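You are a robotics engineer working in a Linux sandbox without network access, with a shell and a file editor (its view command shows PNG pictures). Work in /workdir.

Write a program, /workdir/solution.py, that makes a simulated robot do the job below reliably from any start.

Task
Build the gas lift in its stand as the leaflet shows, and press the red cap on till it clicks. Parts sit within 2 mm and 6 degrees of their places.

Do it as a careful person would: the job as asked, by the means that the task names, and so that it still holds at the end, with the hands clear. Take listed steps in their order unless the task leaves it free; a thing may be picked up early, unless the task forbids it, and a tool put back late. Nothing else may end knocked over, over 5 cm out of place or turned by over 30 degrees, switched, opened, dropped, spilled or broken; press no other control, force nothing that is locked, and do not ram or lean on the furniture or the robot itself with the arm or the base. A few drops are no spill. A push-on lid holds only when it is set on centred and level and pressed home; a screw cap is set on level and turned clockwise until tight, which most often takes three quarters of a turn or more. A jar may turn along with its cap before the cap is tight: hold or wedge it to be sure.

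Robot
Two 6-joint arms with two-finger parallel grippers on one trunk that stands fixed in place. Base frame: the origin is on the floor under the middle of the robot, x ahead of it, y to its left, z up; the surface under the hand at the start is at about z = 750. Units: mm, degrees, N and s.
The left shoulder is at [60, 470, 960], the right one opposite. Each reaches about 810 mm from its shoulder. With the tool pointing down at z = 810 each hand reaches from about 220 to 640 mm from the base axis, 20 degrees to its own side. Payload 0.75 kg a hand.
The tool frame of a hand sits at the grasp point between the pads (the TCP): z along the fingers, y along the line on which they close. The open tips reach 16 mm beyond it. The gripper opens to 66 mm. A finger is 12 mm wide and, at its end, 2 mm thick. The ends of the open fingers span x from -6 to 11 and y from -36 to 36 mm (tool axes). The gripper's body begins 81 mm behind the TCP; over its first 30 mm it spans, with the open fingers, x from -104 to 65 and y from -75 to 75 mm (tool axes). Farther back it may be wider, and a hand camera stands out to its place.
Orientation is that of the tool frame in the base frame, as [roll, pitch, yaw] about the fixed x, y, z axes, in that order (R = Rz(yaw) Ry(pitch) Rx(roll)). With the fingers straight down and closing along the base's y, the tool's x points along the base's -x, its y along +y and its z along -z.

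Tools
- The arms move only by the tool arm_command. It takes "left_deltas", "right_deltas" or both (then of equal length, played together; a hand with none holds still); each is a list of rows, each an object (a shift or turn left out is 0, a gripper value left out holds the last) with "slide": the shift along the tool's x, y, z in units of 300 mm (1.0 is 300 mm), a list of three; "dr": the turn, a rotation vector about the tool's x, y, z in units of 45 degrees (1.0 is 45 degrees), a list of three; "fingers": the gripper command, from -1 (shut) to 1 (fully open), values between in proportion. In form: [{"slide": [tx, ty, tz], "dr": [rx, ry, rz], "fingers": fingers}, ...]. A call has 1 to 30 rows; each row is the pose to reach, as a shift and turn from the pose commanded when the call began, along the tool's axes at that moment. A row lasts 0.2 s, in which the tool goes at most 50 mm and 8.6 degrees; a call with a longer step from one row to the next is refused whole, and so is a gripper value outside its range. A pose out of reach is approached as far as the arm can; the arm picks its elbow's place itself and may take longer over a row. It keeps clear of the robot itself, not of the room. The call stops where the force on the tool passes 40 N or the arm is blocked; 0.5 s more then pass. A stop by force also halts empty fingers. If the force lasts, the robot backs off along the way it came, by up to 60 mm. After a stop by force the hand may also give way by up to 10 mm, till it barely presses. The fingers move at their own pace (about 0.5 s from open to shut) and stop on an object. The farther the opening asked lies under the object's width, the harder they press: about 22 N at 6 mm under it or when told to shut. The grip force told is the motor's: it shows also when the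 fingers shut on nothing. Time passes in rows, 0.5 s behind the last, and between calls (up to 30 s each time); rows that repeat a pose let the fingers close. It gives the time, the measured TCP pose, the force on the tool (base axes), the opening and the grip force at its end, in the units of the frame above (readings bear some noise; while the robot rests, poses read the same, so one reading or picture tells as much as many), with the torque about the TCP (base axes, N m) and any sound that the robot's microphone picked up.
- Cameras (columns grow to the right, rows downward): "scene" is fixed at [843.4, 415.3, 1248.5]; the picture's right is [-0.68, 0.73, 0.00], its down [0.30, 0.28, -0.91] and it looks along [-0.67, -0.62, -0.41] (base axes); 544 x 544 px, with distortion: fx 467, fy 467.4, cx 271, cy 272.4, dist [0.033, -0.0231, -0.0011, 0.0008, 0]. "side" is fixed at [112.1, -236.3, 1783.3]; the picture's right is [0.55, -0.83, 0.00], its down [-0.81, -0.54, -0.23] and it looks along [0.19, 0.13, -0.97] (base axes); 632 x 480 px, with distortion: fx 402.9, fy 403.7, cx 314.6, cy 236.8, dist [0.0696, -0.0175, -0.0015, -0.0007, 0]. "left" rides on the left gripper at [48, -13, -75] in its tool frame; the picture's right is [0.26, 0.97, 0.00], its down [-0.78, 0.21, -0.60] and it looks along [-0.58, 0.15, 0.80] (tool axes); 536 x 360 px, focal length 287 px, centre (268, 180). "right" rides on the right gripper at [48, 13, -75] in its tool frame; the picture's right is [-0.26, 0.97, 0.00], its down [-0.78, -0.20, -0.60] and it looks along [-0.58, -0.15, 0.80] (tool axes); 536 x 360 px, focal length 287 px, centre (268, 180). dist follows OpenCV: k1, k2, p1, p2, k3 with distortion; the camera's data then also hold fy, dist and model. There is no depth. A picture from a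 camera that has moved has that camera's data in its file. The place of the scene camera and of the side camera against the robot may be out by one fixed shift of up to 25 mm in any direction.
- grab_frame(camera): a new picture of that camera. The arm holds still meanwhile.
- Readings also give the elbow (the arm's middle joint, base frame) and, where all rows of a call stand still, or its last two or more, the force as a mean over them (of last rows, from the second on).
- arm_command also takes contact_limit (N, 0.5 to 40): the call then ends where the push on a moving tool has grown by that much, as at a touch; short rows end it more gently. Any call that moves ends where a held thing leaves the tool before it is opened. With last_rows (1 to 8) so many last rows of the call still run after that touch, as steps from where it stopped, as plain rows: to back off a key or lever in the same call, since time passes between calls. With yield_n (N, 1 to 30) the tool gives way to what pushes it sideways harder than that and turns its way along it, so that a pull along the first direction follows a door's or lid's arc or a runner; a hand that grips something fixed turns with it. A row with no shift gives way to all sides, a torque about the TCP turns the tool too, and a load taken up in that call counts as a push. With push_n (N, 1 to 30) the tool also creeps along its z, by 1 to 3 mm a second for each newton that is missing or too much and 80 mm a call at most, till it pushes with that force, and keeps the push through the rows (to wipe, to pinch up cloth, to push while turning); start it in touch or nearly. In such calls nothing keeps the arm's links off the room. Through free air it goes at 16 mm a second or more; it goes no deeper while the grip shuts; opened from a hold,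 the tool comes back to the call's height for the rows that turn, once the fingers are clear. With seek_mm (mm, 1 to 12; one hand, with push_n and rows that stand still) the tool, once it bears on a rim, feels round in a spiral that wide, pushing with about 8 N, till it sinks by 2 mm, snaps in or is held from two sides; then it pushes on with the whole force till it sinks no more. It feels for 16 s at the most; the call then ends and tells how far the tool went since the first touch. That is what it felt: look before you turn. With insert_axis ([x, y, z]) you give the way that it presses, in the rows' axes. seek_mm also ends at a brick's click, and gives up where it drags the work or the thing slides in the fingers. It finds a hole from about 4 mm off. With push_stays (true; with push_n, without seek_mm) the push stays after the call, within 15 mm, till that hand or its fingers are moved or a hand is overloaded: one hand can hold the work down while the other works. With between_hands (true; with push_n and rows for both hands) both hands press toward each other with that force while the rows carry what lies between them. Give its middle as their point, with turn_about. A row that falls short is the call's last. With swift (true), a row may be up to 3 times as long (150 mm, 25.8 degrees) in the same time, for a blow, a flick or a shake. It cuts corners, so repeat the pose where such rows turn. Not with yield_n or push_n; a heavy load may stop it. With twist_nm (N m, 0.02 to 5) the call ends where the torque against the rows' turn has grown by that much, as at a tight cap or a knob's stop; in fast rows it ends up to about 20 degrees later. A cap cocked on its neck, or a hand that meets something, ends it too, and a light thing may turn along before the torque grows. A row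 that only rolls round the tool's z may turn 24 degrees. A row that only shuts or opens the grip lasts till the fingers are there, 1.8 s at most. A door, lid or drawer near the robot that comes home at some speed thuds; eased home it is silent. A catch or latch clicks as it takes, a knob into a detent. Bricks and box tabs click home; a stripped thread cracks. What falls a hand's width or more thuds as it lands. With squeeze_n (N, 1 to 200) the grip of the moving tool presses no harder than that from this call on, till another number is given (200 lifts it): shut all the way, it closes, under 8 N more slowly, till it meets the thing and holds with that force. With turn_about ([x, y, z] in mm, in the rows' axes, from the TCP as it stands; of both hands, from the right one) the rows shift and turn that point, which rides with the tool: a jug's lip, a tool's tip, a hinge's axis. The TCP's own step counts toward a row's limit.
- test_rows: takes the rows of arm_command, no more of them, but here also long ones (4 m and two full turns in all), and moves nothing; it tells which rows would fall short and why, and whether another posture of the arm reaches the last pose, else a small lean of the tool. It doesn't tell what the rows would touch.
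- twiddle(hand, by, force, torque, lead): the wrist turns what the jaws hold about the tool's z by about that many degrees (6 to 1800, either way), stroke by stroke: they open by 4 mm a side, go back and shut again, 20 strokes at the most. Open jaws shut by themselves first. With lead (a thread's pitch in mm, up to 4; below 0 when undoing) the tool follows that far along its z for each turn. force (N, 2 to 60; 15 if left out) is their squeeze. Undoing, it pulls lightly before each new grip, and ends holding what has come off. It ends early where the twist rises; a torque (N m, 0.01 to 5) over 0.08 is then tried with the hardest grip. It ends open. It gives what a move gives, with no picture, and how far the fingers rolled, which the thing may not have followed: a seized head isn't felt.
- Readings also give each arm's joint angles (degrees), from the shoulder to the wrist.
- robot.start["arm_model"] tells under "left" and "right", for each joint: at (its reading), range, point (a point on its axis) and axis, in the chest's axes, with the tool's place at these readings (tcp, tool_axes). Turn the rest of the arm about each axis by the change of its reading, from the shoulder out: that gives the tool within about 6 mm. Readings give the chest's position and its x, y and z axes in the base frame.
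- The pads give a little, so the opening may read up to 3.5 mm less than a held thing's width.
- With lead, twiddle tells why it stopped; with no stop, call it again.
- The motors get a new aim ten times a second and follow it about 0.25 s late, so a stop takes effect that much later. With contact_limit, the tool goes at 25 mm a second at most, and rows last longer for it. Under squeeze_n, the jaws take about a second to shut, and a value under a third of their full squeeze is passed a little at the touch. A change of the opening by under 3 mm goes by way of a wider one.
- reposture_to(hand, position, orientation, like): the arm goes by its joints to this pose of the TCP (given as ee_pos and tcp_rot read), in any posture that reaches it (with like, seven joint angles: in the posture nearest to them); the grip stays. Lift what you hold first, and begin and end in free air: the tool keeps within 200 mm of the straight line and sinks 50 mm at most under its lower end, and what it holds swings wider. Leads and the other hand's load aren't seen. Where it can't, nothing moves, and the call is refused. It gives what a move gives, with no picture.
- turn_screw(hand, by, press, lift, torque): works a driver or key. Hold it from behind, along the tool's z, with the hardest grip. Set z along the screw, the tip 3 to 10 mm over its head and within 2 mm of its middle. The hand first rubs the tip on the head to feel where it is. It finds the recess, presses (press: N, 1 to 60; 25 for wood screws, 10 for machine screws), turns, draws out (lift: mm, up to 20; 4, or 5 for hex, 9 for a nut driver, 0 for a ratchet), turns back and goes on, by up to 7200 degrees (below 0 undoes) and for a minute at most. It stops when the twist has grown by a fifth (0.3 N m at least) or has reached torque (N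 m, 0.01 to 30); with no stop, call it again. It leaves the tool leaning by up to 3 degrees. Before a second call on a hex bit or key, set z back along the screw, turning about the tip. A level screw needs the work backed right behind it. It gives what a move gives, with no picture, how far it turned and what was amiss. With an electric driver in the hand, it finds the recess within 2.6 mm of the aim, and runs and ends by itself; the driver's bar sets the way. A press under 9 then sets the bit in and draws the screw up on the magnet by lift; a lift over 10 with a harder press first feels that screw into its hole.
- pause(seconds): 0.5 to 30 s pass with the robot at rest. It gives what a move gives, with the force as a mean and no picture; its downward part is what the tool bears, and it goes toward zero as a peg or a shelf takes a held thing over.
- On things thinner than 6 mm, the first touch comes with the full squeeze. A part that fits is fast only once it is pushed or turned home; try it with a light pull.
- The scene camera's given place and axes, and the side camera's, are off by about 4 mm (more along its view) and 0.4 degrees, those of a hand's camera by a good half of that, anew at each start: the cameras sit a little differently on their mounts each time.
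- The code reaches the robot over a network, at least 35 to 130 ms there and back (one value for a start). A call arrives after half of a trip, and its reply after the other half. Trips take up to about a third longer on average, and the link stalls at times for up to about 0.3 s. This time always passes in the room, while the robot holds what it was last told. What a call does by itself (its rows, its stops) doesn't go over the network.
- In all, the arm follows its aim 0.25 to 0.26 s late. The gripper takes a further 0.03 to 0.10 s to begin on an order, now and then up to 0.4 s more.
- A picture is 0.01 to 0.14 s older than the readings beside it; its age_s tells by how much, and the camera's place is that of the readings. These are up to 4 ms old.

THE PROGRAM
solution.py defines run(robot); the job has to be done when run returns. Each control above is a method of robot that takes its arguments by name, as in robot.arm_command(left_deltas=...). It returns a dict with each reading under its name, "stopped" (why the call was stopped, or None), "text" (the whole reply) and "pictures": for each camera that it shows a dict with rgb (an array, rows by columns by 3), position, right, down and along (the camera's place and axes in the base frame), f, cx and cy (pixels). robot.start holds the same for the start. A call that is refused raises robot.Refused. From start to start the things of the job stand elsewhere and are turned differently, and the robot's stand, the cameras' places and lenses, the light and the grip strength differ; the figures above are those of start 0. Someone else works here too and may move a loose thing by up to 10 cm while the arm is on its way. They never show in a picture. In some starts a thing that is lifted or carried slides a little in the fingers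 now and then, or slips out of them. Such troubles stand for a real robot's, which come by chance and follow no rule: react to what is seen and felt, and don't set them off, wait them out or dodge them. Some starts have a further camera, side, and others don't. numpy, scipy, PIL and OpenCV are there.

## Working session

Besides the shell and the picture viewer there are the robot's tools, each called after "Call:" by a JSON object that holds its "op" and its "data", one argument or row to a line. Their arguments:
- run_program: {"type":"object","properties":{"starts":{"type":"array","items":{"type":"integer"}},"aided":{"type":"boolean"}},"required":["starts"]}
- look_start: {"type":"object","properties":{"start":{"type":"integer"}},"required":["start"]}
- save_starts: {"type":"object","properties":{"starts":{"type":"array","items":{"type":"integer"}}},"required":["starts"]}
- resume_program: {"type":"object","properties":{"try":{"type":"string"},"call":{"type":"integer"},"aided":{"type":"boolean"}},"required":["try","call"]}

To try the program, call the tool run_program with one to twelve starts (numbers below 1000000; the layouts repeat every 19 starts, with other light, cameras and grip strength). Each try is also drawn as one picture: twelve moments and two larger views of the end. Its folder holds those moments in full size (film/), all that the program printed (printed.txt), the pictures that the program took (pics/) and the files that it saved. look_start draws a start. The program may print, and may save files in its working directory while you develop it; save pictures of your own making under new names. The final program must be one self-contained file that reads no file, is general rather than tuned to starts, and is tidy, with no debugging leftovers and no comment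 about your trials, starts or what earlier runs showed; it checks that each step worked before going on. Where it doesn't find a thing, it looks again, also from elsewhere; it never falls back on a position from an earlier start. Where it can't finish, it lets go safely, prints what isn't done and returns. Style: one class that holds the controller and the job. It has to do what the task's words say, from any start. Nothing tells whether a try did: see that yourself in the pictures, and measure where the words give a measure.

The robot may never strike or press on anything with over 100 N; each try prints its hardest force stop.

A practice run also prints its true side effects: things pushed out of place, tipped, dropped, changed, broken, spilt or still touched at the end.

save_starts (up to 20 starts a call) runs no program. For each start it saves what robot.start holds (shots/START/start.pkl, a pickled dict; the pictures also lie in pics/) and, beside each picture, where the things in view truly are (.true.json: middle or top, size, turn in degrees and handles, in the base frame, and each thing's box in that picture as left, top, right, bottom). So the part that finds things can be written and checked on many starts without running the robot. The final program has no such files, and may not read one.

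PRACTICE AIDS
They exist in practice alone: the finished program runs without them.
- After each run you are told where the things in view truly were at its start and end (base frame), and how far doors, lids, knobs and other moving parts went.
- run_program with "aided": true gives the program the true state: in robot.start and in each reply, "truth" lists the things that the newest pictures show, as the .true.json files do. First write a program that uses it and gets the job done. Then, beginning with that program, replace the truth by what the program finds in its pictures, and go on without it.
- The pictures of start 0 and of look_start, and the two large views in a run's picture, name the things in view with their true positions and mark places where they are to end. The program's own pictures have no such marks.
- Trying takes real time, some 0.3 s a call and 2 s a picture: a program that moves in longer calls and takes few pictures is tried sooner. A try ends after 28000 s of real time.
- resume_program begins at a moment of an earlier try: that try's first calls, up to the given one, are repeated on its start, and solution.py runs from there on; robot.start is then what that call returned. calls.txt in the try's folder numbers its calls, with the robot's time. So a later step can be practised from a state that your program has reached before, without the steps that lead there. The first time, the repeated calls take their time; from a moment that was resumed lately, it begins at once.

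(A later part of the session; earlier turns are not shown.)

View /workdir/my/scene_0.png

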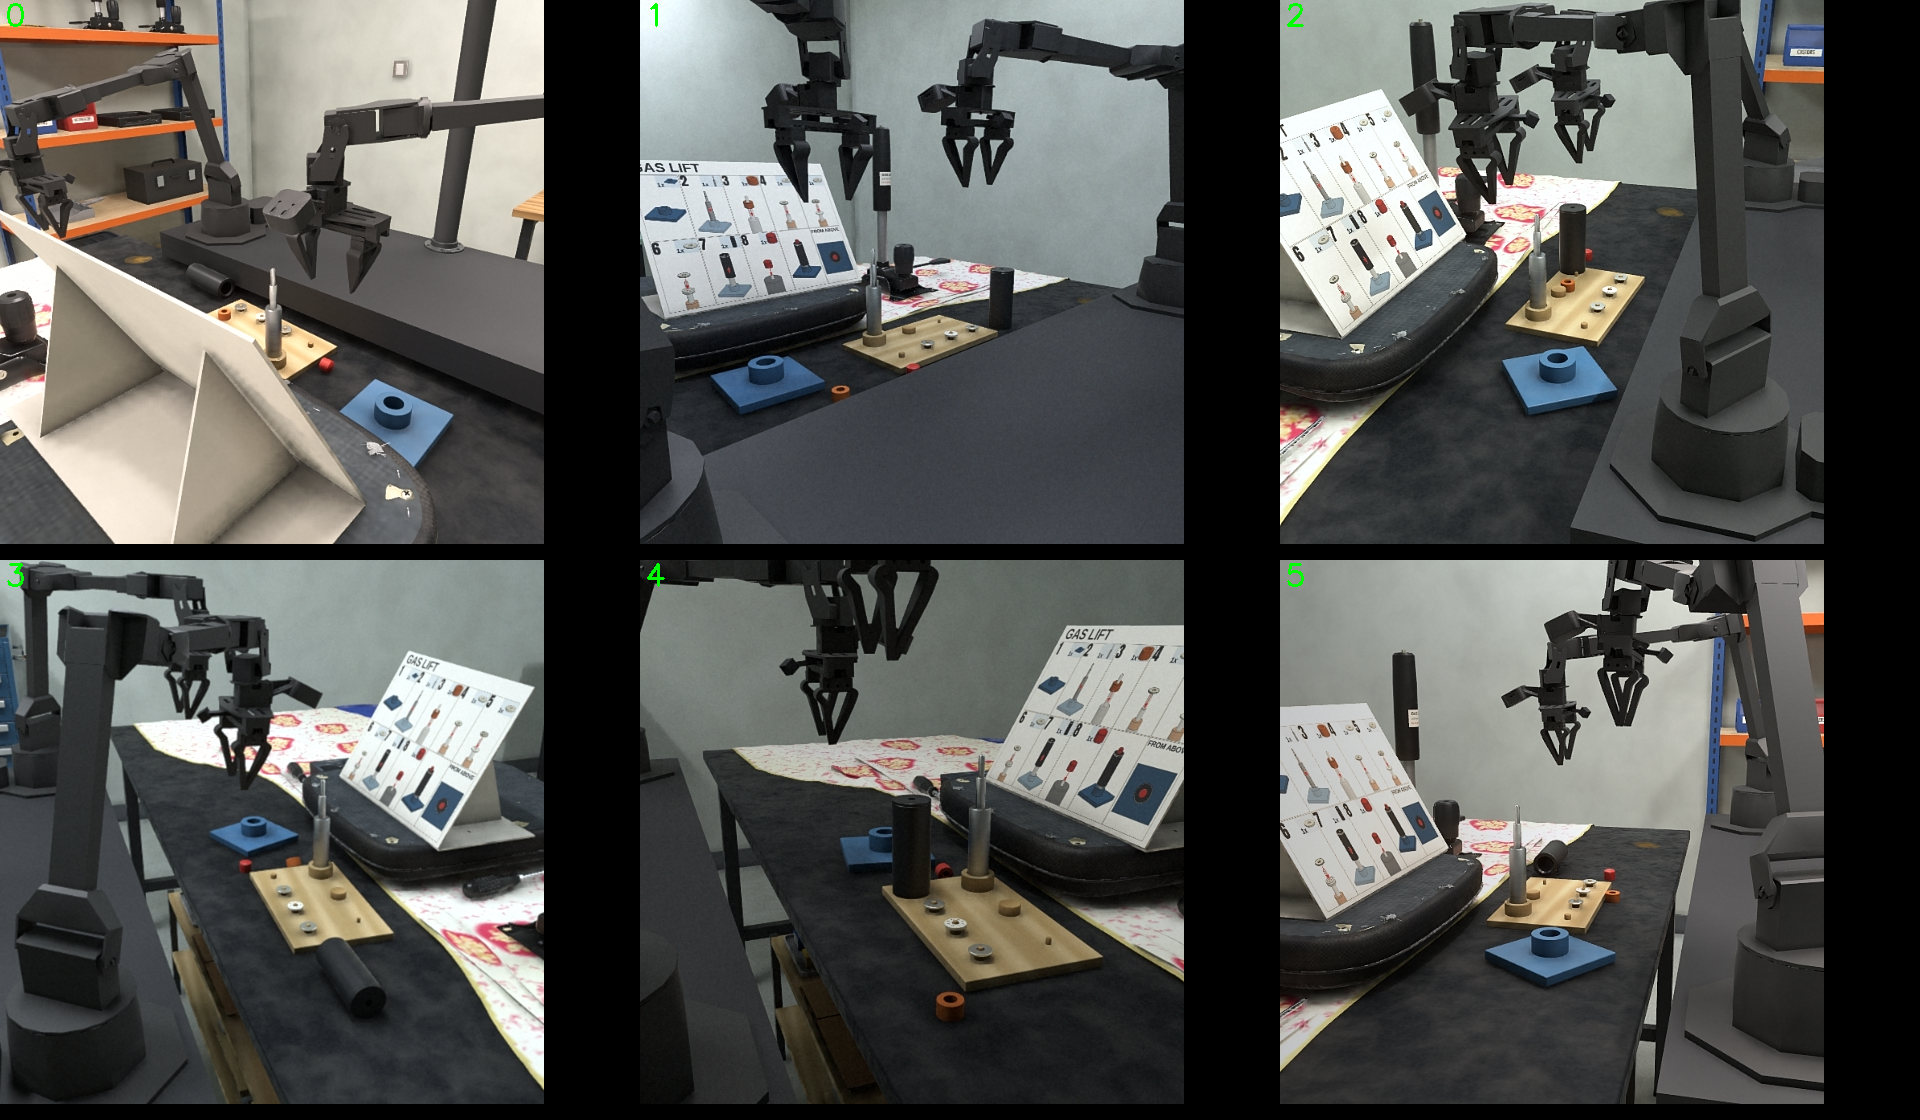

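View /workdir/my/side_0.png

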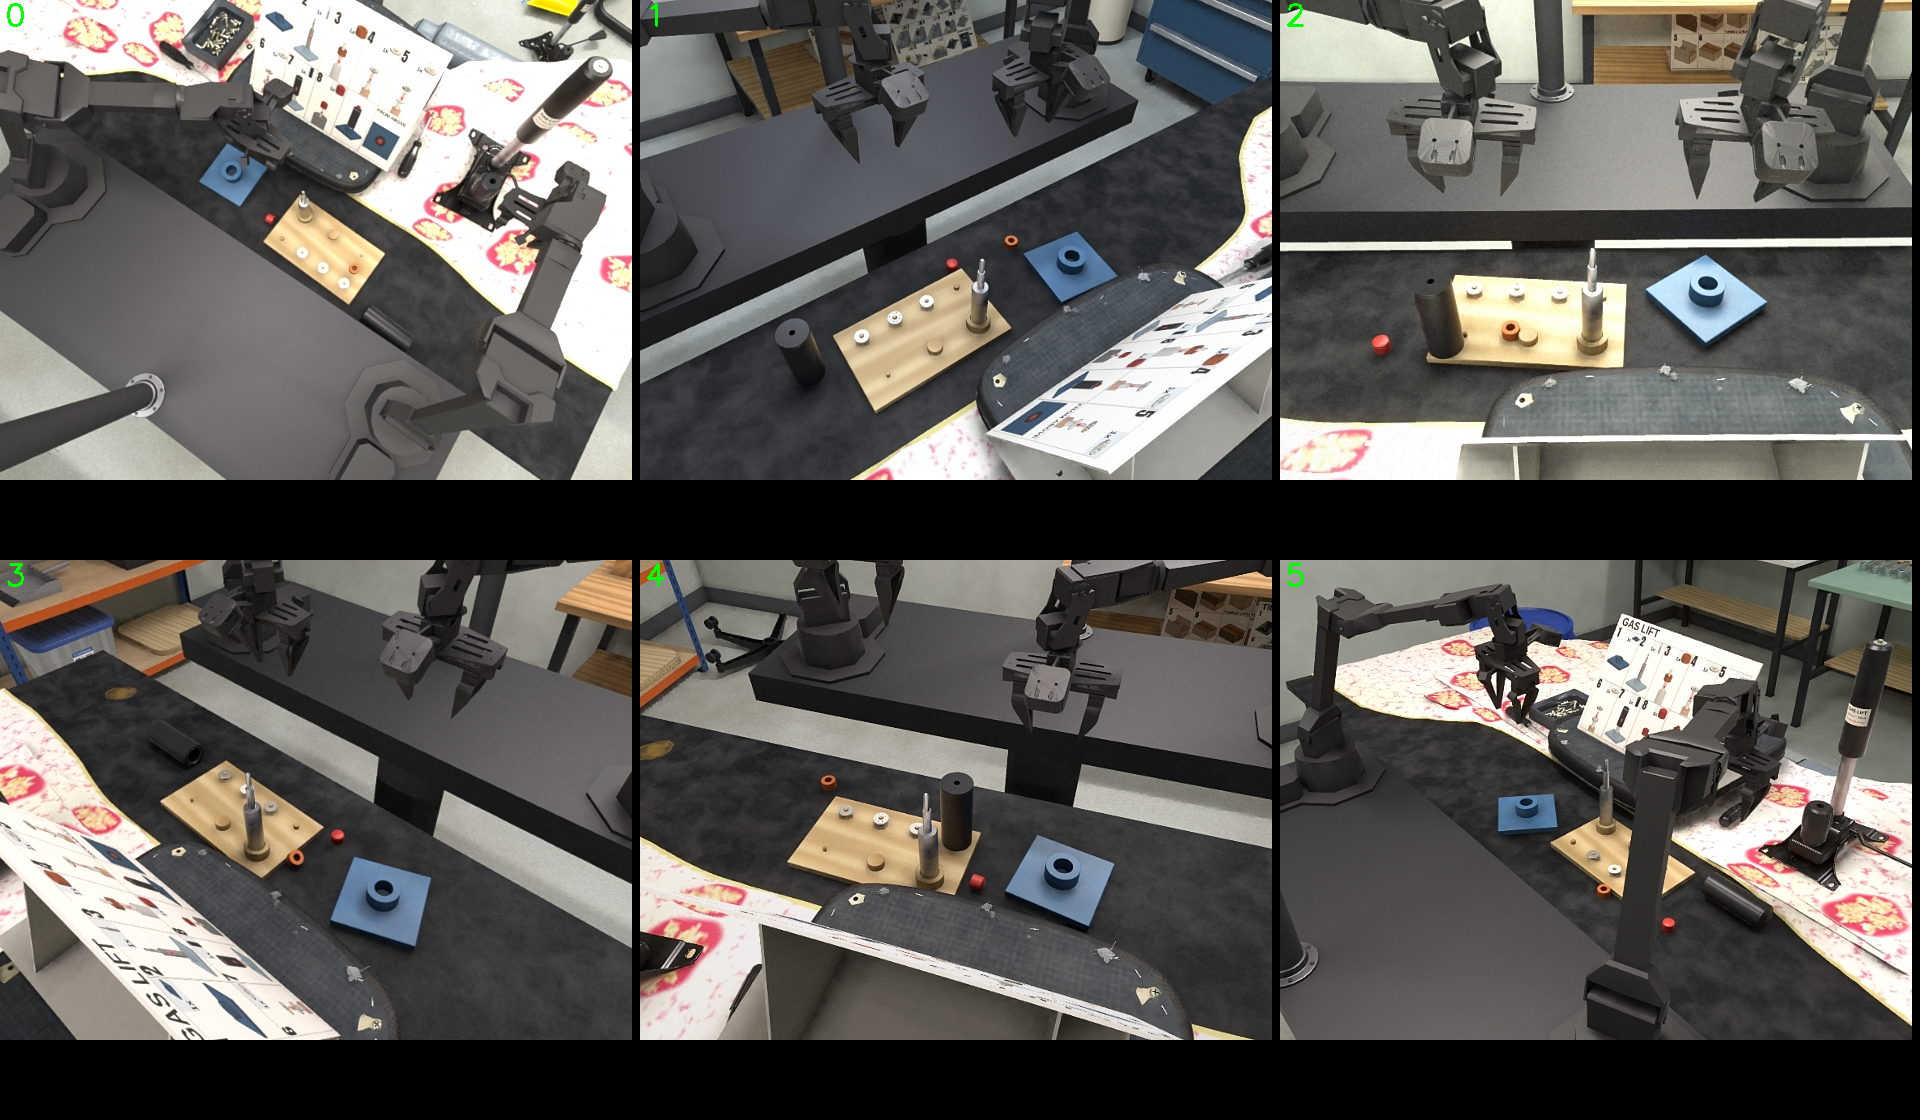

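View /workdir/my/side_1.png

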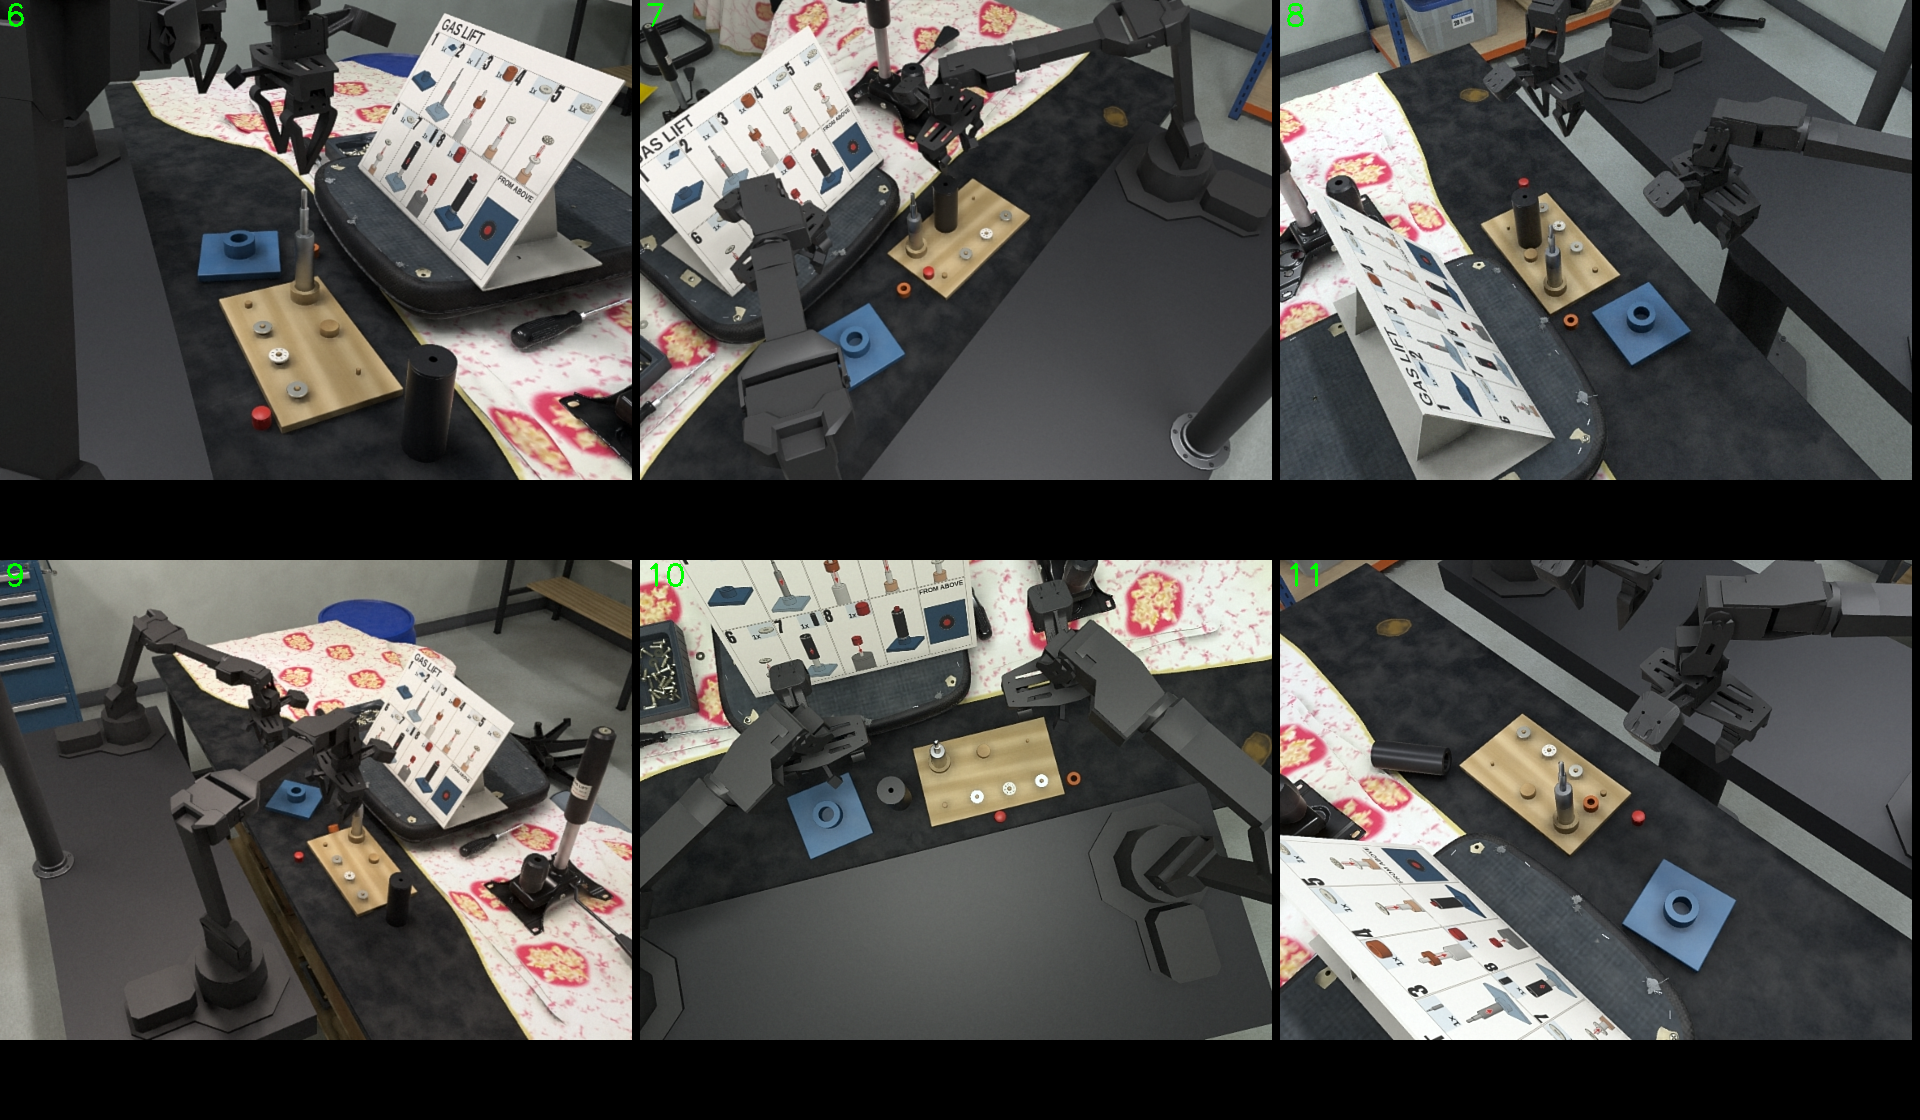

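View /workdir/my/side_2.png

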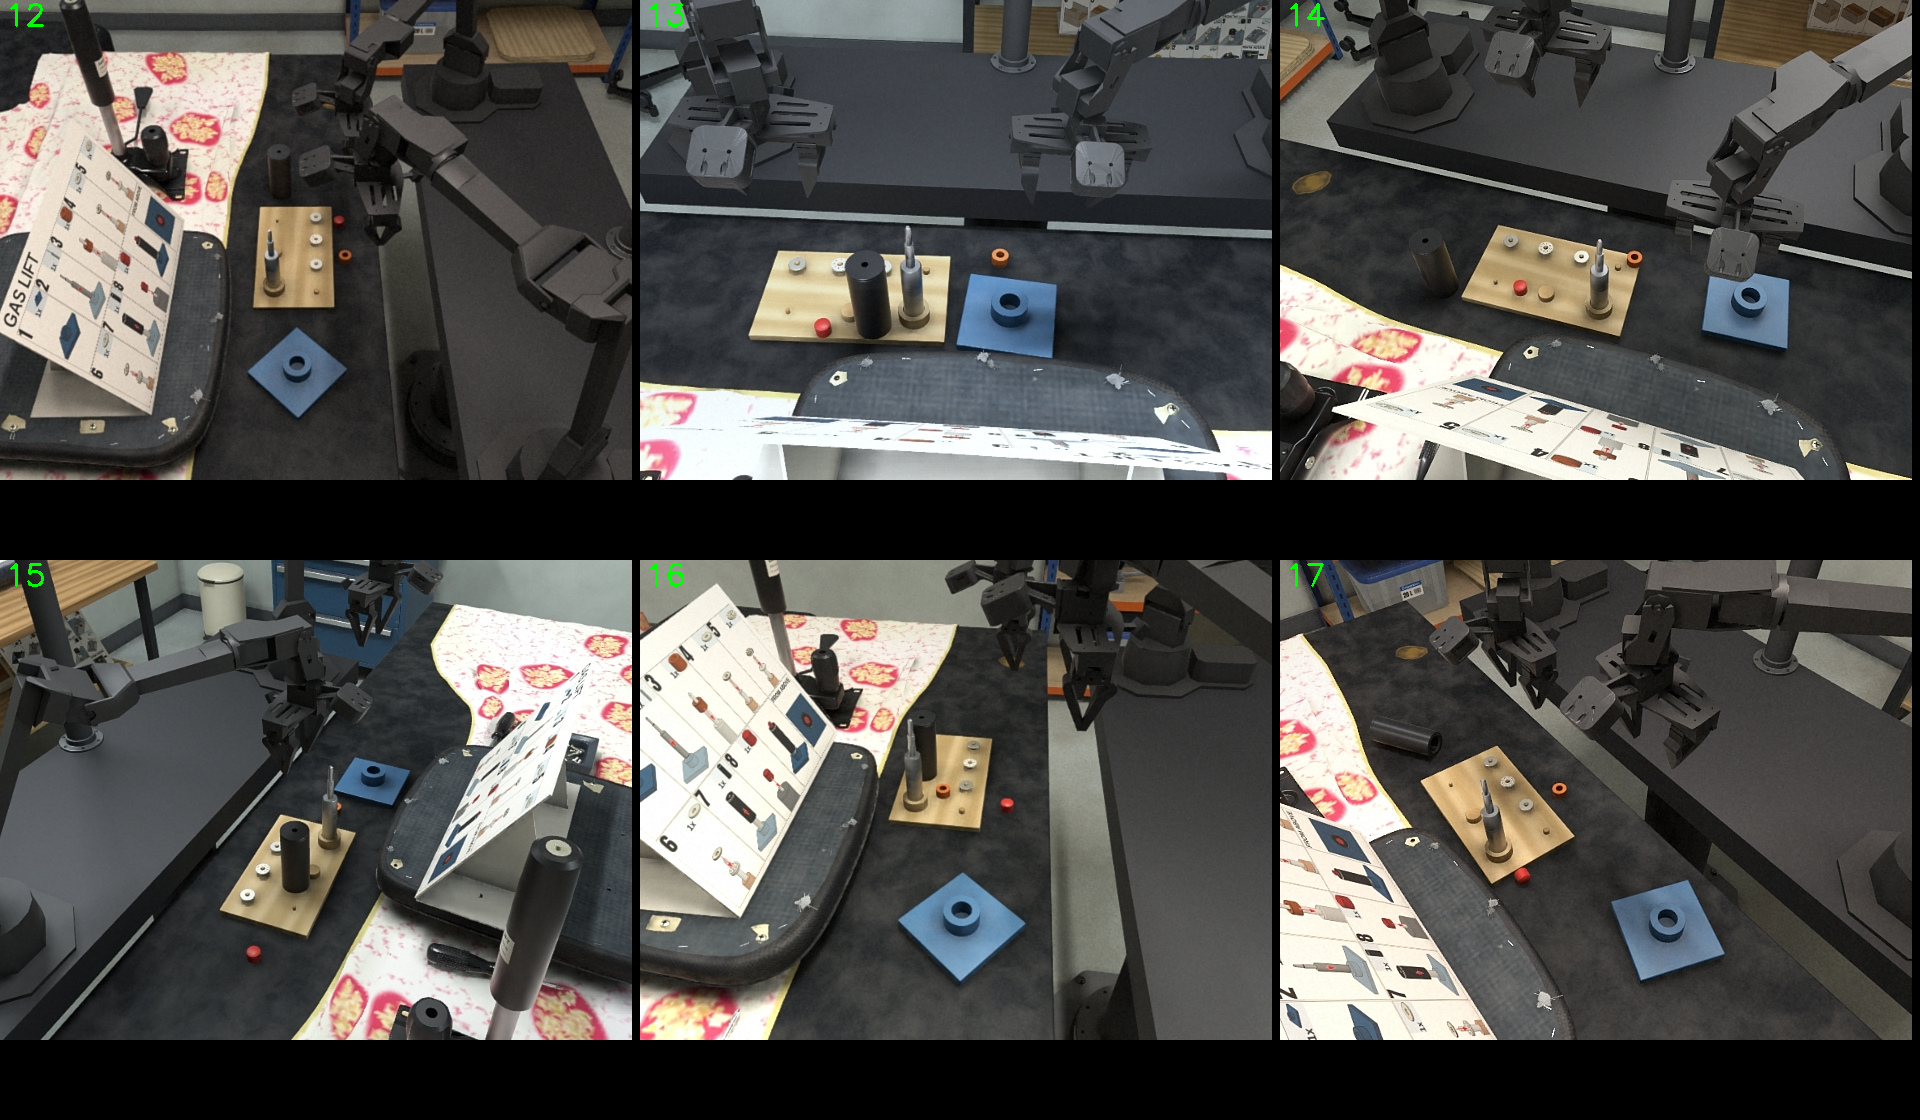

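Call:
{"op": "look_start", "data": {
  "start": 1
}}

```text
time_s: 0.0
left_ee_pos: [327.9, 131.8, 1052.4]
left_tcp_rot: [179.0, -0.8, 179.8]
left_force: [0.1, 0.1, -0.3]
left_torque: [0.01, -0.05, -0.02]
left_gripper_width: 65.9
left_grasp_force: 0.0
left_joint angles: [51.6, 15.3, 0.0, 71.2, 0.1, 94.8, 51.3]
left_elbow: [145.0, 363.0, 1233.9]
right_ee_pos: [261.2, -123.3, 1069.7]
right_tcp_rot: [-178.9, -0.8, -179.8]
right_force: [0.4, 0.0, -0.5]
right_torque: [0.03, -0.02, 0.01]
right_gripper_width: 65.9
right_grasp_force: 0.0
right_joint angles: [59.8, 9.1, 0.0, 76.6, 0.2, 95.7, 59.5]
right_elbow: [114.0, -377.9, 1247.0]
chest position: [0.0, 0.0, 960.0]
chest axes: [[1.0, 0.0, 0.0], [0.0, 1.0, 0.0], [0.0, 0.0, 1.0]]
pictures: runs/002_start1/pics/000_scene.png, runs/002_start1/pics/000_right.png, runs/002_start1/pics/000_left.png, runs/002_start1/pics/000_side.png
```

```bash
cd /workdir; cat > solution.py <<'E'
import numpy as np, pickle, os, time
from scipy.spatial.transform import Rotation as Rot
def R_of(rpy): return Rot.from_euler('xyz',rpy,degrees=True).as_matrix()
def tool(yaw,pitch,roll=0):
    return Rot.from_euler('z',yaw,degrees=True).as_matrix()@Rot.from_euler('y',-pitch,degrees=True).as_matrix()@np.diag([-1.,1,-1])@Rot.from_euler('z',roll,degrees=True).as_matrix()
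def run(robot):
    s=robot.start
    print(os.getcwd(), [a for a in dir(robot) if not a.startswith('_')])
    print(s.get('truth'))
    cmd={h:(np.array(s[h+'_ee_pos']),R_of(s[h+'_tcp_rot'])) for h in('left','right')}
    log=[]
    def move(h,p,R,hold=1):
        p0,R0=cmd[h]; d=R0.T@(np.array(p,float)-p0); w=Rot.from_matrix(R0.T@R).as_rotvec(degrees=True)
        n=int(max(np.linalg.norm(d)/40,np.linalg.norm(w)/8))+1
        rows=[{'slide':list(d*min(i,n)/n/300),'dr':list(w*min(i,n)/n/45)} for i in range(1,n+1+hold)]
        t=time.time()
        r=robot.arm_command(**{h+'_deltas':rows}); cmd[h]=(np.array(p,float),R)
        e=Rot.from_matrix(R_of(r[h+'_tcp_rot'])@R.T).as_rotvec(degrees=True)
        print(h,'t',r['time_s'],round(time.time()-t,2),'cmd',p,'err',np.round(np.array(r[h+'_ee_pos'])-p,1),np.round(e,1),'F',r[h+'_force'],r[h+'_joint angles'],r['stopped'])
        return r
    def pic(c):
        t=time.time(); r=robot.grab_frame(camera=c); log.append(r); print('pic',round(time.time()-t,2)); return r
    r=move('left',cmd['left'][0],cmd['left'][1]); print(r['text']); print(r.keys(), list(r['pictures']))
    r=move('left',cmd['left'][0],cmd['left'][1])
    move('right',[300,-300,1050],tool(0,0))
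    move('left',[450,120,1030],tool(0,30)); r=pic('left'); print(r['text']); print(r.keys())
    move('left',[560,140,1020],tool(0,35)); pic('left')
    move('left',[560,20,1020],tool(0,35)); pic('left')
    move('left',[560,140,930],tool(0,35)); pic('left')
    move('left',[560,40,930],tool(0,35)); pic('left')
    move('left',[450,140,1000],tool(0,35))
    print(robot.test_rows(left_deltas=[{'slide':[0,-3,0]}])['text'])
    move('left',[390,20,930],tool(-55,70)); pic('left')
    move('left',[390,20,860],tool(-55,70)); pic('left')
    move('left',[370,50,830],tool(-55,55)); pic('left')
    move('left',[370,50,900],tool(-55,55))
    move('left',[431,173,900],tool(-40,0)); pic('left')
    move('left',[431,173,830],tool(-40,0)); pic('left')
    move('left',[319,117,830],tool(-50,0)); pic('left')
    move('left',[319,117,790],tool(-50,0)); pic('left')
    move('right',[355,-200,950],tool(40,0)); pic('right')
    move('right',[355,-170,850],tool(40,0)); pic('right')
    move('right',[355,-170,805],tool(40,0)); pic('right')
    pic('scene'); pic('side')
    pickle.dump(log,open('log.pkl','wb'))
E
```

```text
(no output)
```

Call:
{"op": "run_program", "data": {
  "starts": [1],
  "aided": true
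}}

```text
start 1: the program ran to its end; ended at 30 s after 38 calls; force stops 0; side effects: none; picture: runs/003_start1/film.png
truly, at the start (base frame, mm): gas lift stand middle [431.0, 173.0, 771.0], turned 84.0 degrees; gas cylinder middle [440.0, -50.0, 851.0], turned -90.0 degrees; rubber buffer middle [319.0, 117.0, 758.0], turned -134.0 degrees; bearing washer middle [355.0, -105.0, 771.0], turned -90.0 degrees; ball cage middle [355.0, -170.0, 772.0], turned -90.0 degrees; bearing washer middle [355.0, -235.0, 771.0], turned -90.0 degrees; outer tube middle [356.0, -333.0, 813.0], turned 31.0 degrees; retaining cap middle [303.0, -16.0, 759.0], turned 43.0 degrees; gas lift parts board middle [400.0, -140.0, 766.0], turned -90.0 degrees; screw middle [586.0, 274.0, 821.0], turned -90.0 degrees; gas lift leaflet middle [720.0, 40.0, 963.0], turned -90.0 degrees
truly, at the end (base frame, mm): gas lift stand middle [431.0, 173.0, 771.0], turned 84.0 degrees; gas cylinder middle [440.0, -50.0, 851.0], turned -90.0 degrees; rubber buffer middle [319.0, 117.0, 758.0], turned -134.0 degrees; bearing washer middle [355.0, -105.0, 771.0], turned -90.0 degrees; ball cage middle [355.0, -170.0, 772.0], turned -90.0 degrees; bearing washer middle [355.0, -235.0, 771.0], turned -90.0 degrees; outer tube middle [356.0, -333.0, 813.0], turned 31.0 degrees; retaining cap middle [303.0, -16.0, 759.0], turned 43.0 degrees; gas lift parts board middle [400.0, -140.0, 766.0], turned -90.0 degrees; flat screwdriver middle [768.0, -192.0, 764.0], turned 6.0 degrees; screw middle [586.0, 274.0, 821.0], turned -90.0 degrees; gas lift leaflet middle [720.0, 40.0, 963.0], turned -90.0 degrees; tension knob middle [714.0, -389.0, 846.0], turned to 720.0 degrees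 (shut 0.0, open 2160.0)
truly, parts that move: tension knob turns from 0 (shut) to 2160 (open) degrees: 720 at the start, 720 to 720 on the way, 720 at the end
 31.2, 0.0, 58.9, -23.6, 64.4, 45.8] None
pic 0.46
left t 8.2 0.78 cmd [560, 20, 1020] err [-2.3 40.9 -5.2] [0.2 1.2 0.2] F [-4.6, 4.0, -0.5] [46.7, 55.4, 0.0, 15.1, -24.1, 85.4, 43.5] None
pic 0.34
left t 10.1 1.08 cmd [560, 140, 930] err [ -4.4  36.9 -17.6] [1.  2.1 0.1] F [1.8, -0.5, -3.4] [37.4, 31.2, 0.0, 79.4, -28.2, 46.3, 52.6] None
pic 0.44
left t 11.6 0.76 cmd [560, 40, 930] err [-2.2 36.7 -1.6] [ 0.2  0.5 -0.2] F [-10.2, 10.1, -1.1] [45.6, 44.5, 0.0, 52.9, -27.9, 60.1, 54.6] None
pic 0.64
left t 13.5 1.05 cmd [450, 140, 1000] err [ 4.  36.9 -7.7] [0.2 0.6 0.2] F [6.5, -6.4, 0.2] [46.3, 11.7, 0.0, 94.7, -31.0, 52.9, 60.8] None
left hand would fall short: row 1 (row 1: the arm is stretched; short by 690.0 mm and 0.0 degrees; no clear posture reaches the last pose from here)
left t 16.0 1.29 cmd [390, 20, 930] err [11.4 54.3 15.5] [2.5 4.7 8.9] F [0.7, -2.4, 2.7] [50.4, 13.2, 0.0, 121.0, -170.7, 19.4, 174.9] None
pic 0.6
left t 17.3 0.61 cmd [390, 20, 860] err [ 4.1 52.8 15.9] [2.9 3.7 9.2] F [0.4, 0.4, 2.5] [51.9, 23.6, 0.0, 123.5, -170.3, 32.7, 175.3] None
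pic 0.56
left t 18.6 0.52 cmd [370, 50, 830] err [-4.7 52.4 10.3] [3.1 5.1 8.4] F [3.0, -4.7, -5.1] [51.3, 20.4, 0.0, 126.0, -171.6, 15.9, 176.4] None
pic 0.36
left t 19.9 0.53 cmd [370, 50, 900] err [-3.  53.7  4.1] [3.5 5.6 8.3] F [-1.3, -1.5, -5.0] [50.7, 10.3, 0.0, 123.8, -148.7, 3.2, 153.0] None
left t 20.7 0.39 cmd [431, 173, 900] err [-63.5 -67.1   4. ] [-34.5 -33.6  -5.1] F [-2.0, -1.1, -3.4] [50.4, 10.1, 0.0, 123.6, -140.2, 2.3, 144.6] None
pic 0.37
left t 22.1 0.6 cmd [431, 173, 830] err [ -30.5 -106.9   37.3] [-34.6 -34.1  -5.2] F [-6.1, 4.4, 3.0] [50.5, 22.4, 0.0, 113.4, -157.8, 4.6, 162.0] None
pic 0.38
left t 23.8 0.73 cmd [319, 117, 830] err [ -17.8 -107.4    7.4] [-35.4 -34.8  -4.8] F [0.6, 2.1, 2.4] [68.2, 26.6, 0.0, 114.9, -120.6, 17.8, 128.1] None
pic 0.56
left t 25.1 0.7 cmd [319, 117, 790] err [   1.  -129.2   18.1] [-34.8 -34.9  -5.3] F [-2.9, 5.6, 5.5] [66.8, 34.2, 0.0, 107.8, -123.1, 17.2, 129.0] None
pic 0.35
right t 27.1 1.12 cmd [355, -200, 950] err [-1.4 -4.2  0.3] [-0.1  0.6 -0.7] F [-6.4, -6.0, -1.3] [42.0, 10.4, 0.0, 97.9, 0.4, 72.2, 2.5] None
pic 0.56
right t 28.6 0.73 cmd [355, -170, 850] err [ 3.9 -1.6  4.2] [ 0.7 -0.2  0.1] F [1.0, 1.1, 1.6] [44.8, 22.0, 0.0, 100.7, 0.4, 56.7, 4.4] None
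pic 0.43
right t 29.9 0.56 cmd [355, -170, 805] err [ 4.5 -0.1  5.6] [ 0.8 -0.3  0. ] F [1.2, 0.6, 3.1] [44.9, 26.9, 0.0, 102.4, 0.4, 50.0, 4.6] None
pic 0.54
pic 0.57
pic 0.77
```

```bash
cd /workdir; ls -R runs/003_start1 | head -80; cut -c1-900 runs/003_start1/printed.txt | head -70; head -20 runs/003_start1/calls.txt | cut -c1-300
```

```text
runs/003_start1:
calls.txt
film
film.png
log.pkl
pics
printed.txt
solution.py

runs/003_start1/film:
00_0s.png
01_5s.png
02_5s.png
03_12s.png
04_17s.png
05_17s.png
06_24s.png
07_24s.png
08_30s.png
09_30s.png
10_30s.png
11_30s.png

runs/003_start1/pics:
000_left.json
000_left.png
000_right.json
000_right.png
000_scene.json
000_scene.png
000_side.json
000_side.png
006_left.json
006_left.png
008_left.json
008_left.png
010_left.json
010_left.png
012_left.json
012_left.png
015_left.json
015_left.png
019_left.json
019_left.png
022_left.json
022_left.png
024_left.json
024_left.png
027_left.json
027_left.png
029_left.json
029_left.png
032_left.json
032_left.png
034_left.json
034_left.png
036_right.json
036_right.png
038_right.json
038_right.png
041_right.json
041_right.png
042_scene.json
042_scene.png
043_side.json
043_side.png
/workdir/runs/003_start1 ['Refused', 'start']
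[{'name': 'gas lift stand', 'centre': [431.0, 173.0, 771.0], 'size': [130.0, 130.0, 42.0], 'yaw': 84.0, 'tilt': 0, 'foot_top_z': [750.0, 792.0]}, {'name': 'gas cylinder', 'centre': [440.0, -50.0, 851.0], 'size': [28.0, 28.0, 179.0], 'yaw': -90.0, 'tilt': 0, 'foot_top_z': [762.0, 941.0]}, {'name': 'rubber buffer', 'centre': [319.0, 117.0, 758.0], 'size': [26.0, 26.0, 16.0], 'yaw': -134.0, 'tilt': 0, 'foot_top_z': [750.0, 766.0]}, {'name': 'bearing washer', 'centre': [355.0, -105.0, 771.0], 'size': [26.0, 26.0, 2.0], 'yaw': -90.0, 'tilt': 0, 'foot_top_z': [770.0, 772.0]}, {'name': 'ball cage', 'centre': [355.0, -170.0, 772.0], 'size': [26.0, 26.0, 5.0], 'yaw': -90.0, 'tilt': 0, 'foot_top_z': [770.0, 775.0]}, {'name': 'bearing washer', 'centre': [355.0, -235.0, 771.0], 'size': [26.0, 26.0, 2.0], 'yaw': -90.0, 'tilt': 0, 'foot_top_z': [770.0, 772.0]}, {'name': 'outer tube', 'centre': [356.0,
left t 1.0 0.48 cmd [ 327.9  131.8 1052.4] err [0.2 0.1 0. ] [0. 0. 0.] F [-0.5, 0.7, 0.3] [51.6, 15.3, 0.0, 71.2, 0.0, 94.8, 51.3] None
time_s: 1.0
left_ee_pos: [328.1, 131.9, 1052.4]
left_tcp_rot: [179.0, -0.8, 179.8]
left_force: [-0.5, 0.7, 0.3]
left_mean force: [-0.09, -0.05, -0.02]
left_torque: [0.05, 0.11, -0.02]
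left_gripper_width: 65.9
left_grasp_force: 0.0
left_joint angles: [51.6, 15.3, 0.0, 71.2, 0.0, 94.8, 51.3]
left_elbow: [145.0, 363.0, 1233.9]
right_ee_pos: [261.1, -123.6, 1069.7]
right_tcp_rot: [-178.8, -0.8, -179.8]
right_force: [-0.5, -0.1, 0.1]
right_mean force: [-0.09, -0.33, -0.2]
right_torque: [-0.04, 0.11, 0.04]
right_gripper_width: 65.9
right_grasp_force: 0.1
right_joint angles: [59.8, 9.1, 0.0, 76.6, 0.1, 95.7, 59.5]
right_elbow: [114.0, -377.9, 1247.0]
left joints allow a turn about the tool's z of: [220.0, -120.0]
chest position: [0.0, 0.0, 960.0]
chest axes: [[1.0, 0.0, 0.0], [0.0, 1.0, 0.0], [0.0, 0.0, 1.0]]
dict_keys(['stopped', 'text', 'time_s', 'left_ee_pos', 'left_tcp_rot', 'left_force', 'left_mean force', 'left_torque', 'left_gripper_width', 'left_grasp_force', 'left_joint angles', 'left_elbow', 'right_ee_pos', 'right_tcp_rot', 'right_force', 'right_mean force', 'right_torque', 'right_gripper_width', 'right_grasp_force', 'right_joint angles', 'right_elbow', "left joints allow a turn about the tool's z of", 'chest position', 'chest axes', 'truth', 'pictures']) []
left t 2.0 0.49 cmd [ 327.9  131.8 1052.4] err [0.2 0.1 0.1] [0. 0. 0.] F [1.2, 0.4, -1.2] [51.6, 15.3, 0.0, 71.2, 0.0, 94.8, 51.3] None
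right t 3.8 0.76 cmd [300, -300, 1050] err [0.4 4.5 0.1] [ 0.4  0.2 -0. ] F [5.6, 4.8, 3.3] [35.7, -11.7, 0.0, 104.8, 0.5, 86.9, 35.6] None
left t 5.4 0.94 cmd [450, 120, 1030] err [-1.6  0.5  5.1] [-0.3  0.1 -0.2] F [1.5, -1.5, 3.2] [50.3, 18.7, 0.0, 74.6, -24.1, 68.1, 55.5] None
pic 0.7
taken
dict_keys(['stopped', 'text', 'taken', 'truth', 'pictures'])
left t 6.9 0.81 cmd [560, 140, 1020] err [-0.5  4.   0.2] [-0.2  0.8  0.2] F [-10.2, 8.1, -2.5] [40.1, 31.2, 0.0, 58.9, -23.6, 64.4, 45.8] None
pic 0.46
left t 8.2 0.78 cmd [560, 20, 1020] err [-2.3 40.9 -5.2] [0.2 1.2 0.2] F [-4.6, 4.0, -0.5] [46.7, 55.4, 0.0, 15.1, -24.1, 85.4, 43.5] None
pic 0.34
left t 10.1 1.08 cmd [560, 140, 930] err [ -4.4  36.9 -17.6] [1.  2.1 0.1] F [1.8, -0.5, -3.4] [37.4, 31.2, 0.0, 79.4, -28.2, 46.3, 52.6] None
pic 0.44
left t 11.6 0.76 cmd [560, 40, 930] err [-2.2 36.7 -1.6] [ 0.2  0.5 -0.2] F [-10.2, 10.1, -1.1] [45.6, 44.5, 0.0, 52.9, -27.9, 60.1, 54.6] None
pic 0.64
left t 13.5 1.05 cmd [450, 140, 1000] err [ 4.  36.9 -7.7] [0.2 0.6 0.2] F [6.5, -6.4, 0.2] [46.3, 11.7, 0.0, 94.7, -31.0, 52.9, 60.8] None
left hand would fall short: row 1 (row 1: the arm is stretched; short by 690.0 mm and 0.0 degrees; no clear posture reaches the last pose from here)
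left t 16.0 1.29 cmd [390, 20, 930] err [11.4 54.3 15.5] [2.5 4.7 8.9] F [0.7, -2.4, 2.7] [50.4, 13.2, 0.0, 121.0, -170.7, 19.4, 174.9] None
pic 0.6
left t 17.3 0.61 cmd [390, 20, 860] err [ 4.1 52.8 15.9] [2.9 3.7 9.2] F [0.4, 0.4, 2.5] [51.9, 23.6, 0.0, 123.5, -170.3, 32.7, 175.3] None
pic 0.56
left t 18.6 0.52 cmd [370, 50, 830] err [-4.7 52.4 10.3] [3.1 5.1 8.4] F [3.0, -4.7, -5.1] [51.3, 20.4, 0.0, 126.0, -171.6, 15.9, 176.4] None
pic 0.36
left t 19.9 0.53 cmd [370, 50, 900] err [-3.  53.7  4.1] [3.5 5.6 8.3] F [-1.3, -1.5, -5.0] [50.7, 10.3, 0.0, 123.8, -148.7, 3.2, 153.0] None
left t 20.7 0.39 cmd [431, 173, 900] err [-63.5 -67.1   4. ] [-34.5 -33.6  -5.1] F [-2.0, -1.1, -3.4] [50.4, 10.1, 0.0, 123.6, -140.2, 2.3, 144.6] None
pic 0.37
left t 22.1 0.6 cmd [431, 173, 830] err [ -30.5 -106.9   37.3] [-34.6 -34.1  -5.2] F [-6.1, 4.4, 3.0] [50.5, 22.4, 0.0, 113.4, -157.8, 4.6, 162.0] None
pic 0.38
left t 23.8 0.73 cmd [319, 117, 830] err [ -17.8 -107.4    7.4] [-35.4 -34.8  -4.8] F [0.6, 2.1, 2.4] [68.2, 26.6, 0.0, 114.9, -120.6, 17.8, 128.1] None
pic 0.56
left t 25.1 0.7 cmd [319, 117, 790] err [   1.  -129.2   18.1] [-34.8 -34.9  -5.3] F [-2.9, 5.6, 5.5] [66.8, 34.2, 0.0, 107.8, -123.1, 17.2, 129.0] None
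pic 0.35
right t 27.1 1.12 cmd [355, -200, 950] err [-1.4 -4.2  0.3] [-0.1  0.6 -0.7] F [-6.4, -6.0, -1.3] [42.0, 10.4, 0.0, 97.9, 0.4, 72.2, 2.5] None
pic 0.56
right t 28.6 0.73 cmd [355, -170, 850] err [ 3.9 -1.6  4.2] [ 0.7 -0.2  0.1] F [1.0, 1.1, 1.6] [44.8, 22.0, 0.0, 100.7, 0.4, 56.7, 4.4] None
pic 0.43
right t 29.9 0.56 cmd [355, -170, 805] err [ 4.5 -0.1  5.6] [ 0.8 -0.3  0. ] F [1.2, 0.6, 3.1] [44.9, 26.9, 0.0, 102.4, 0.4, 50.0, 4.6] None
pic 0.54
pic 0.57
pic 0.77
1 1.0 s arm_command
2 2.0 s arm_command
3 3.8 s arm_command
4 5.4 s arm_command
5 5.5 s grab_frame
6 6.9 s arm_command
7 7.0 s grab_frame
8 8.2 s arm_command
9 8.3 s grab_frame
10 10.1 s arm_command
11 10.2 s grab_frame
12 11.6 s arm_command
13 11.7 s grab_frame
14 13.5 s arm_command
15 13.6 s test_rows
16 16.0 s arm_command
17 16.1 s grab_frame
18 17.3 s arm_command
19 17.3 s grab_frame
20 18.6 s arm_command
```

View /workdir/runs/003_start1/film.png

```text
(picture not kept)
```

```bash
cd /workdir; cat > mont.py <<'E'
import sys,cv2,numpy as np,os
# usage: mont.py out cols scale [rot] files...
out,cols,sc=sys.argv[1],int(sys.argv[2]),float(sys.argv[3]); fs=sys.argv[4:]
rot=False
if fs[0]=='rot': rot=True; fs=fs[1:]
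ims=[]
for f in fs:
    im=cv2.imread(f)
    if rot: im=im[::-1,::-1].copy()
    im=cv2.resize(im,None,fx=sc,fy=sc,interpolation=cv2.INTER_CUBIC if sc>1 else cv2.INTER_AREA)
    cv2.putText(im,os.path.basename(f)[:-4],(3,14),0,0.5,(0,255,0),1)
    ims.append(im)
H=max(i.shape[0] for i in ims); W=max(i.shape[1] for i in ims)
ims=[cv2.copyMakeBorder(i,0,H-i.shape[0],0,W-i.shape[1],0) for i in ims]
while len(ims)%cols: ims.append(np.zeros_like(ims[0]))
cv2.imwrite(out,np.vstack([np.hstack(ims[i:i+cols]) for i in range(0,len(ims),cols)]))
E
P=runs/003_start1/pics; python3 mont.py my/a.png 2 1.6 rot $P/006_left.png $P/008_left.png $P/010_left.png $P/015_left.png; python3 mont.py my/b.png 3 1 $P/019_left.png $P/022_left.png $P/024_left.png $P/032_left.png $P/036_right.png $P/038_right.png
```

```text
(no output)
```

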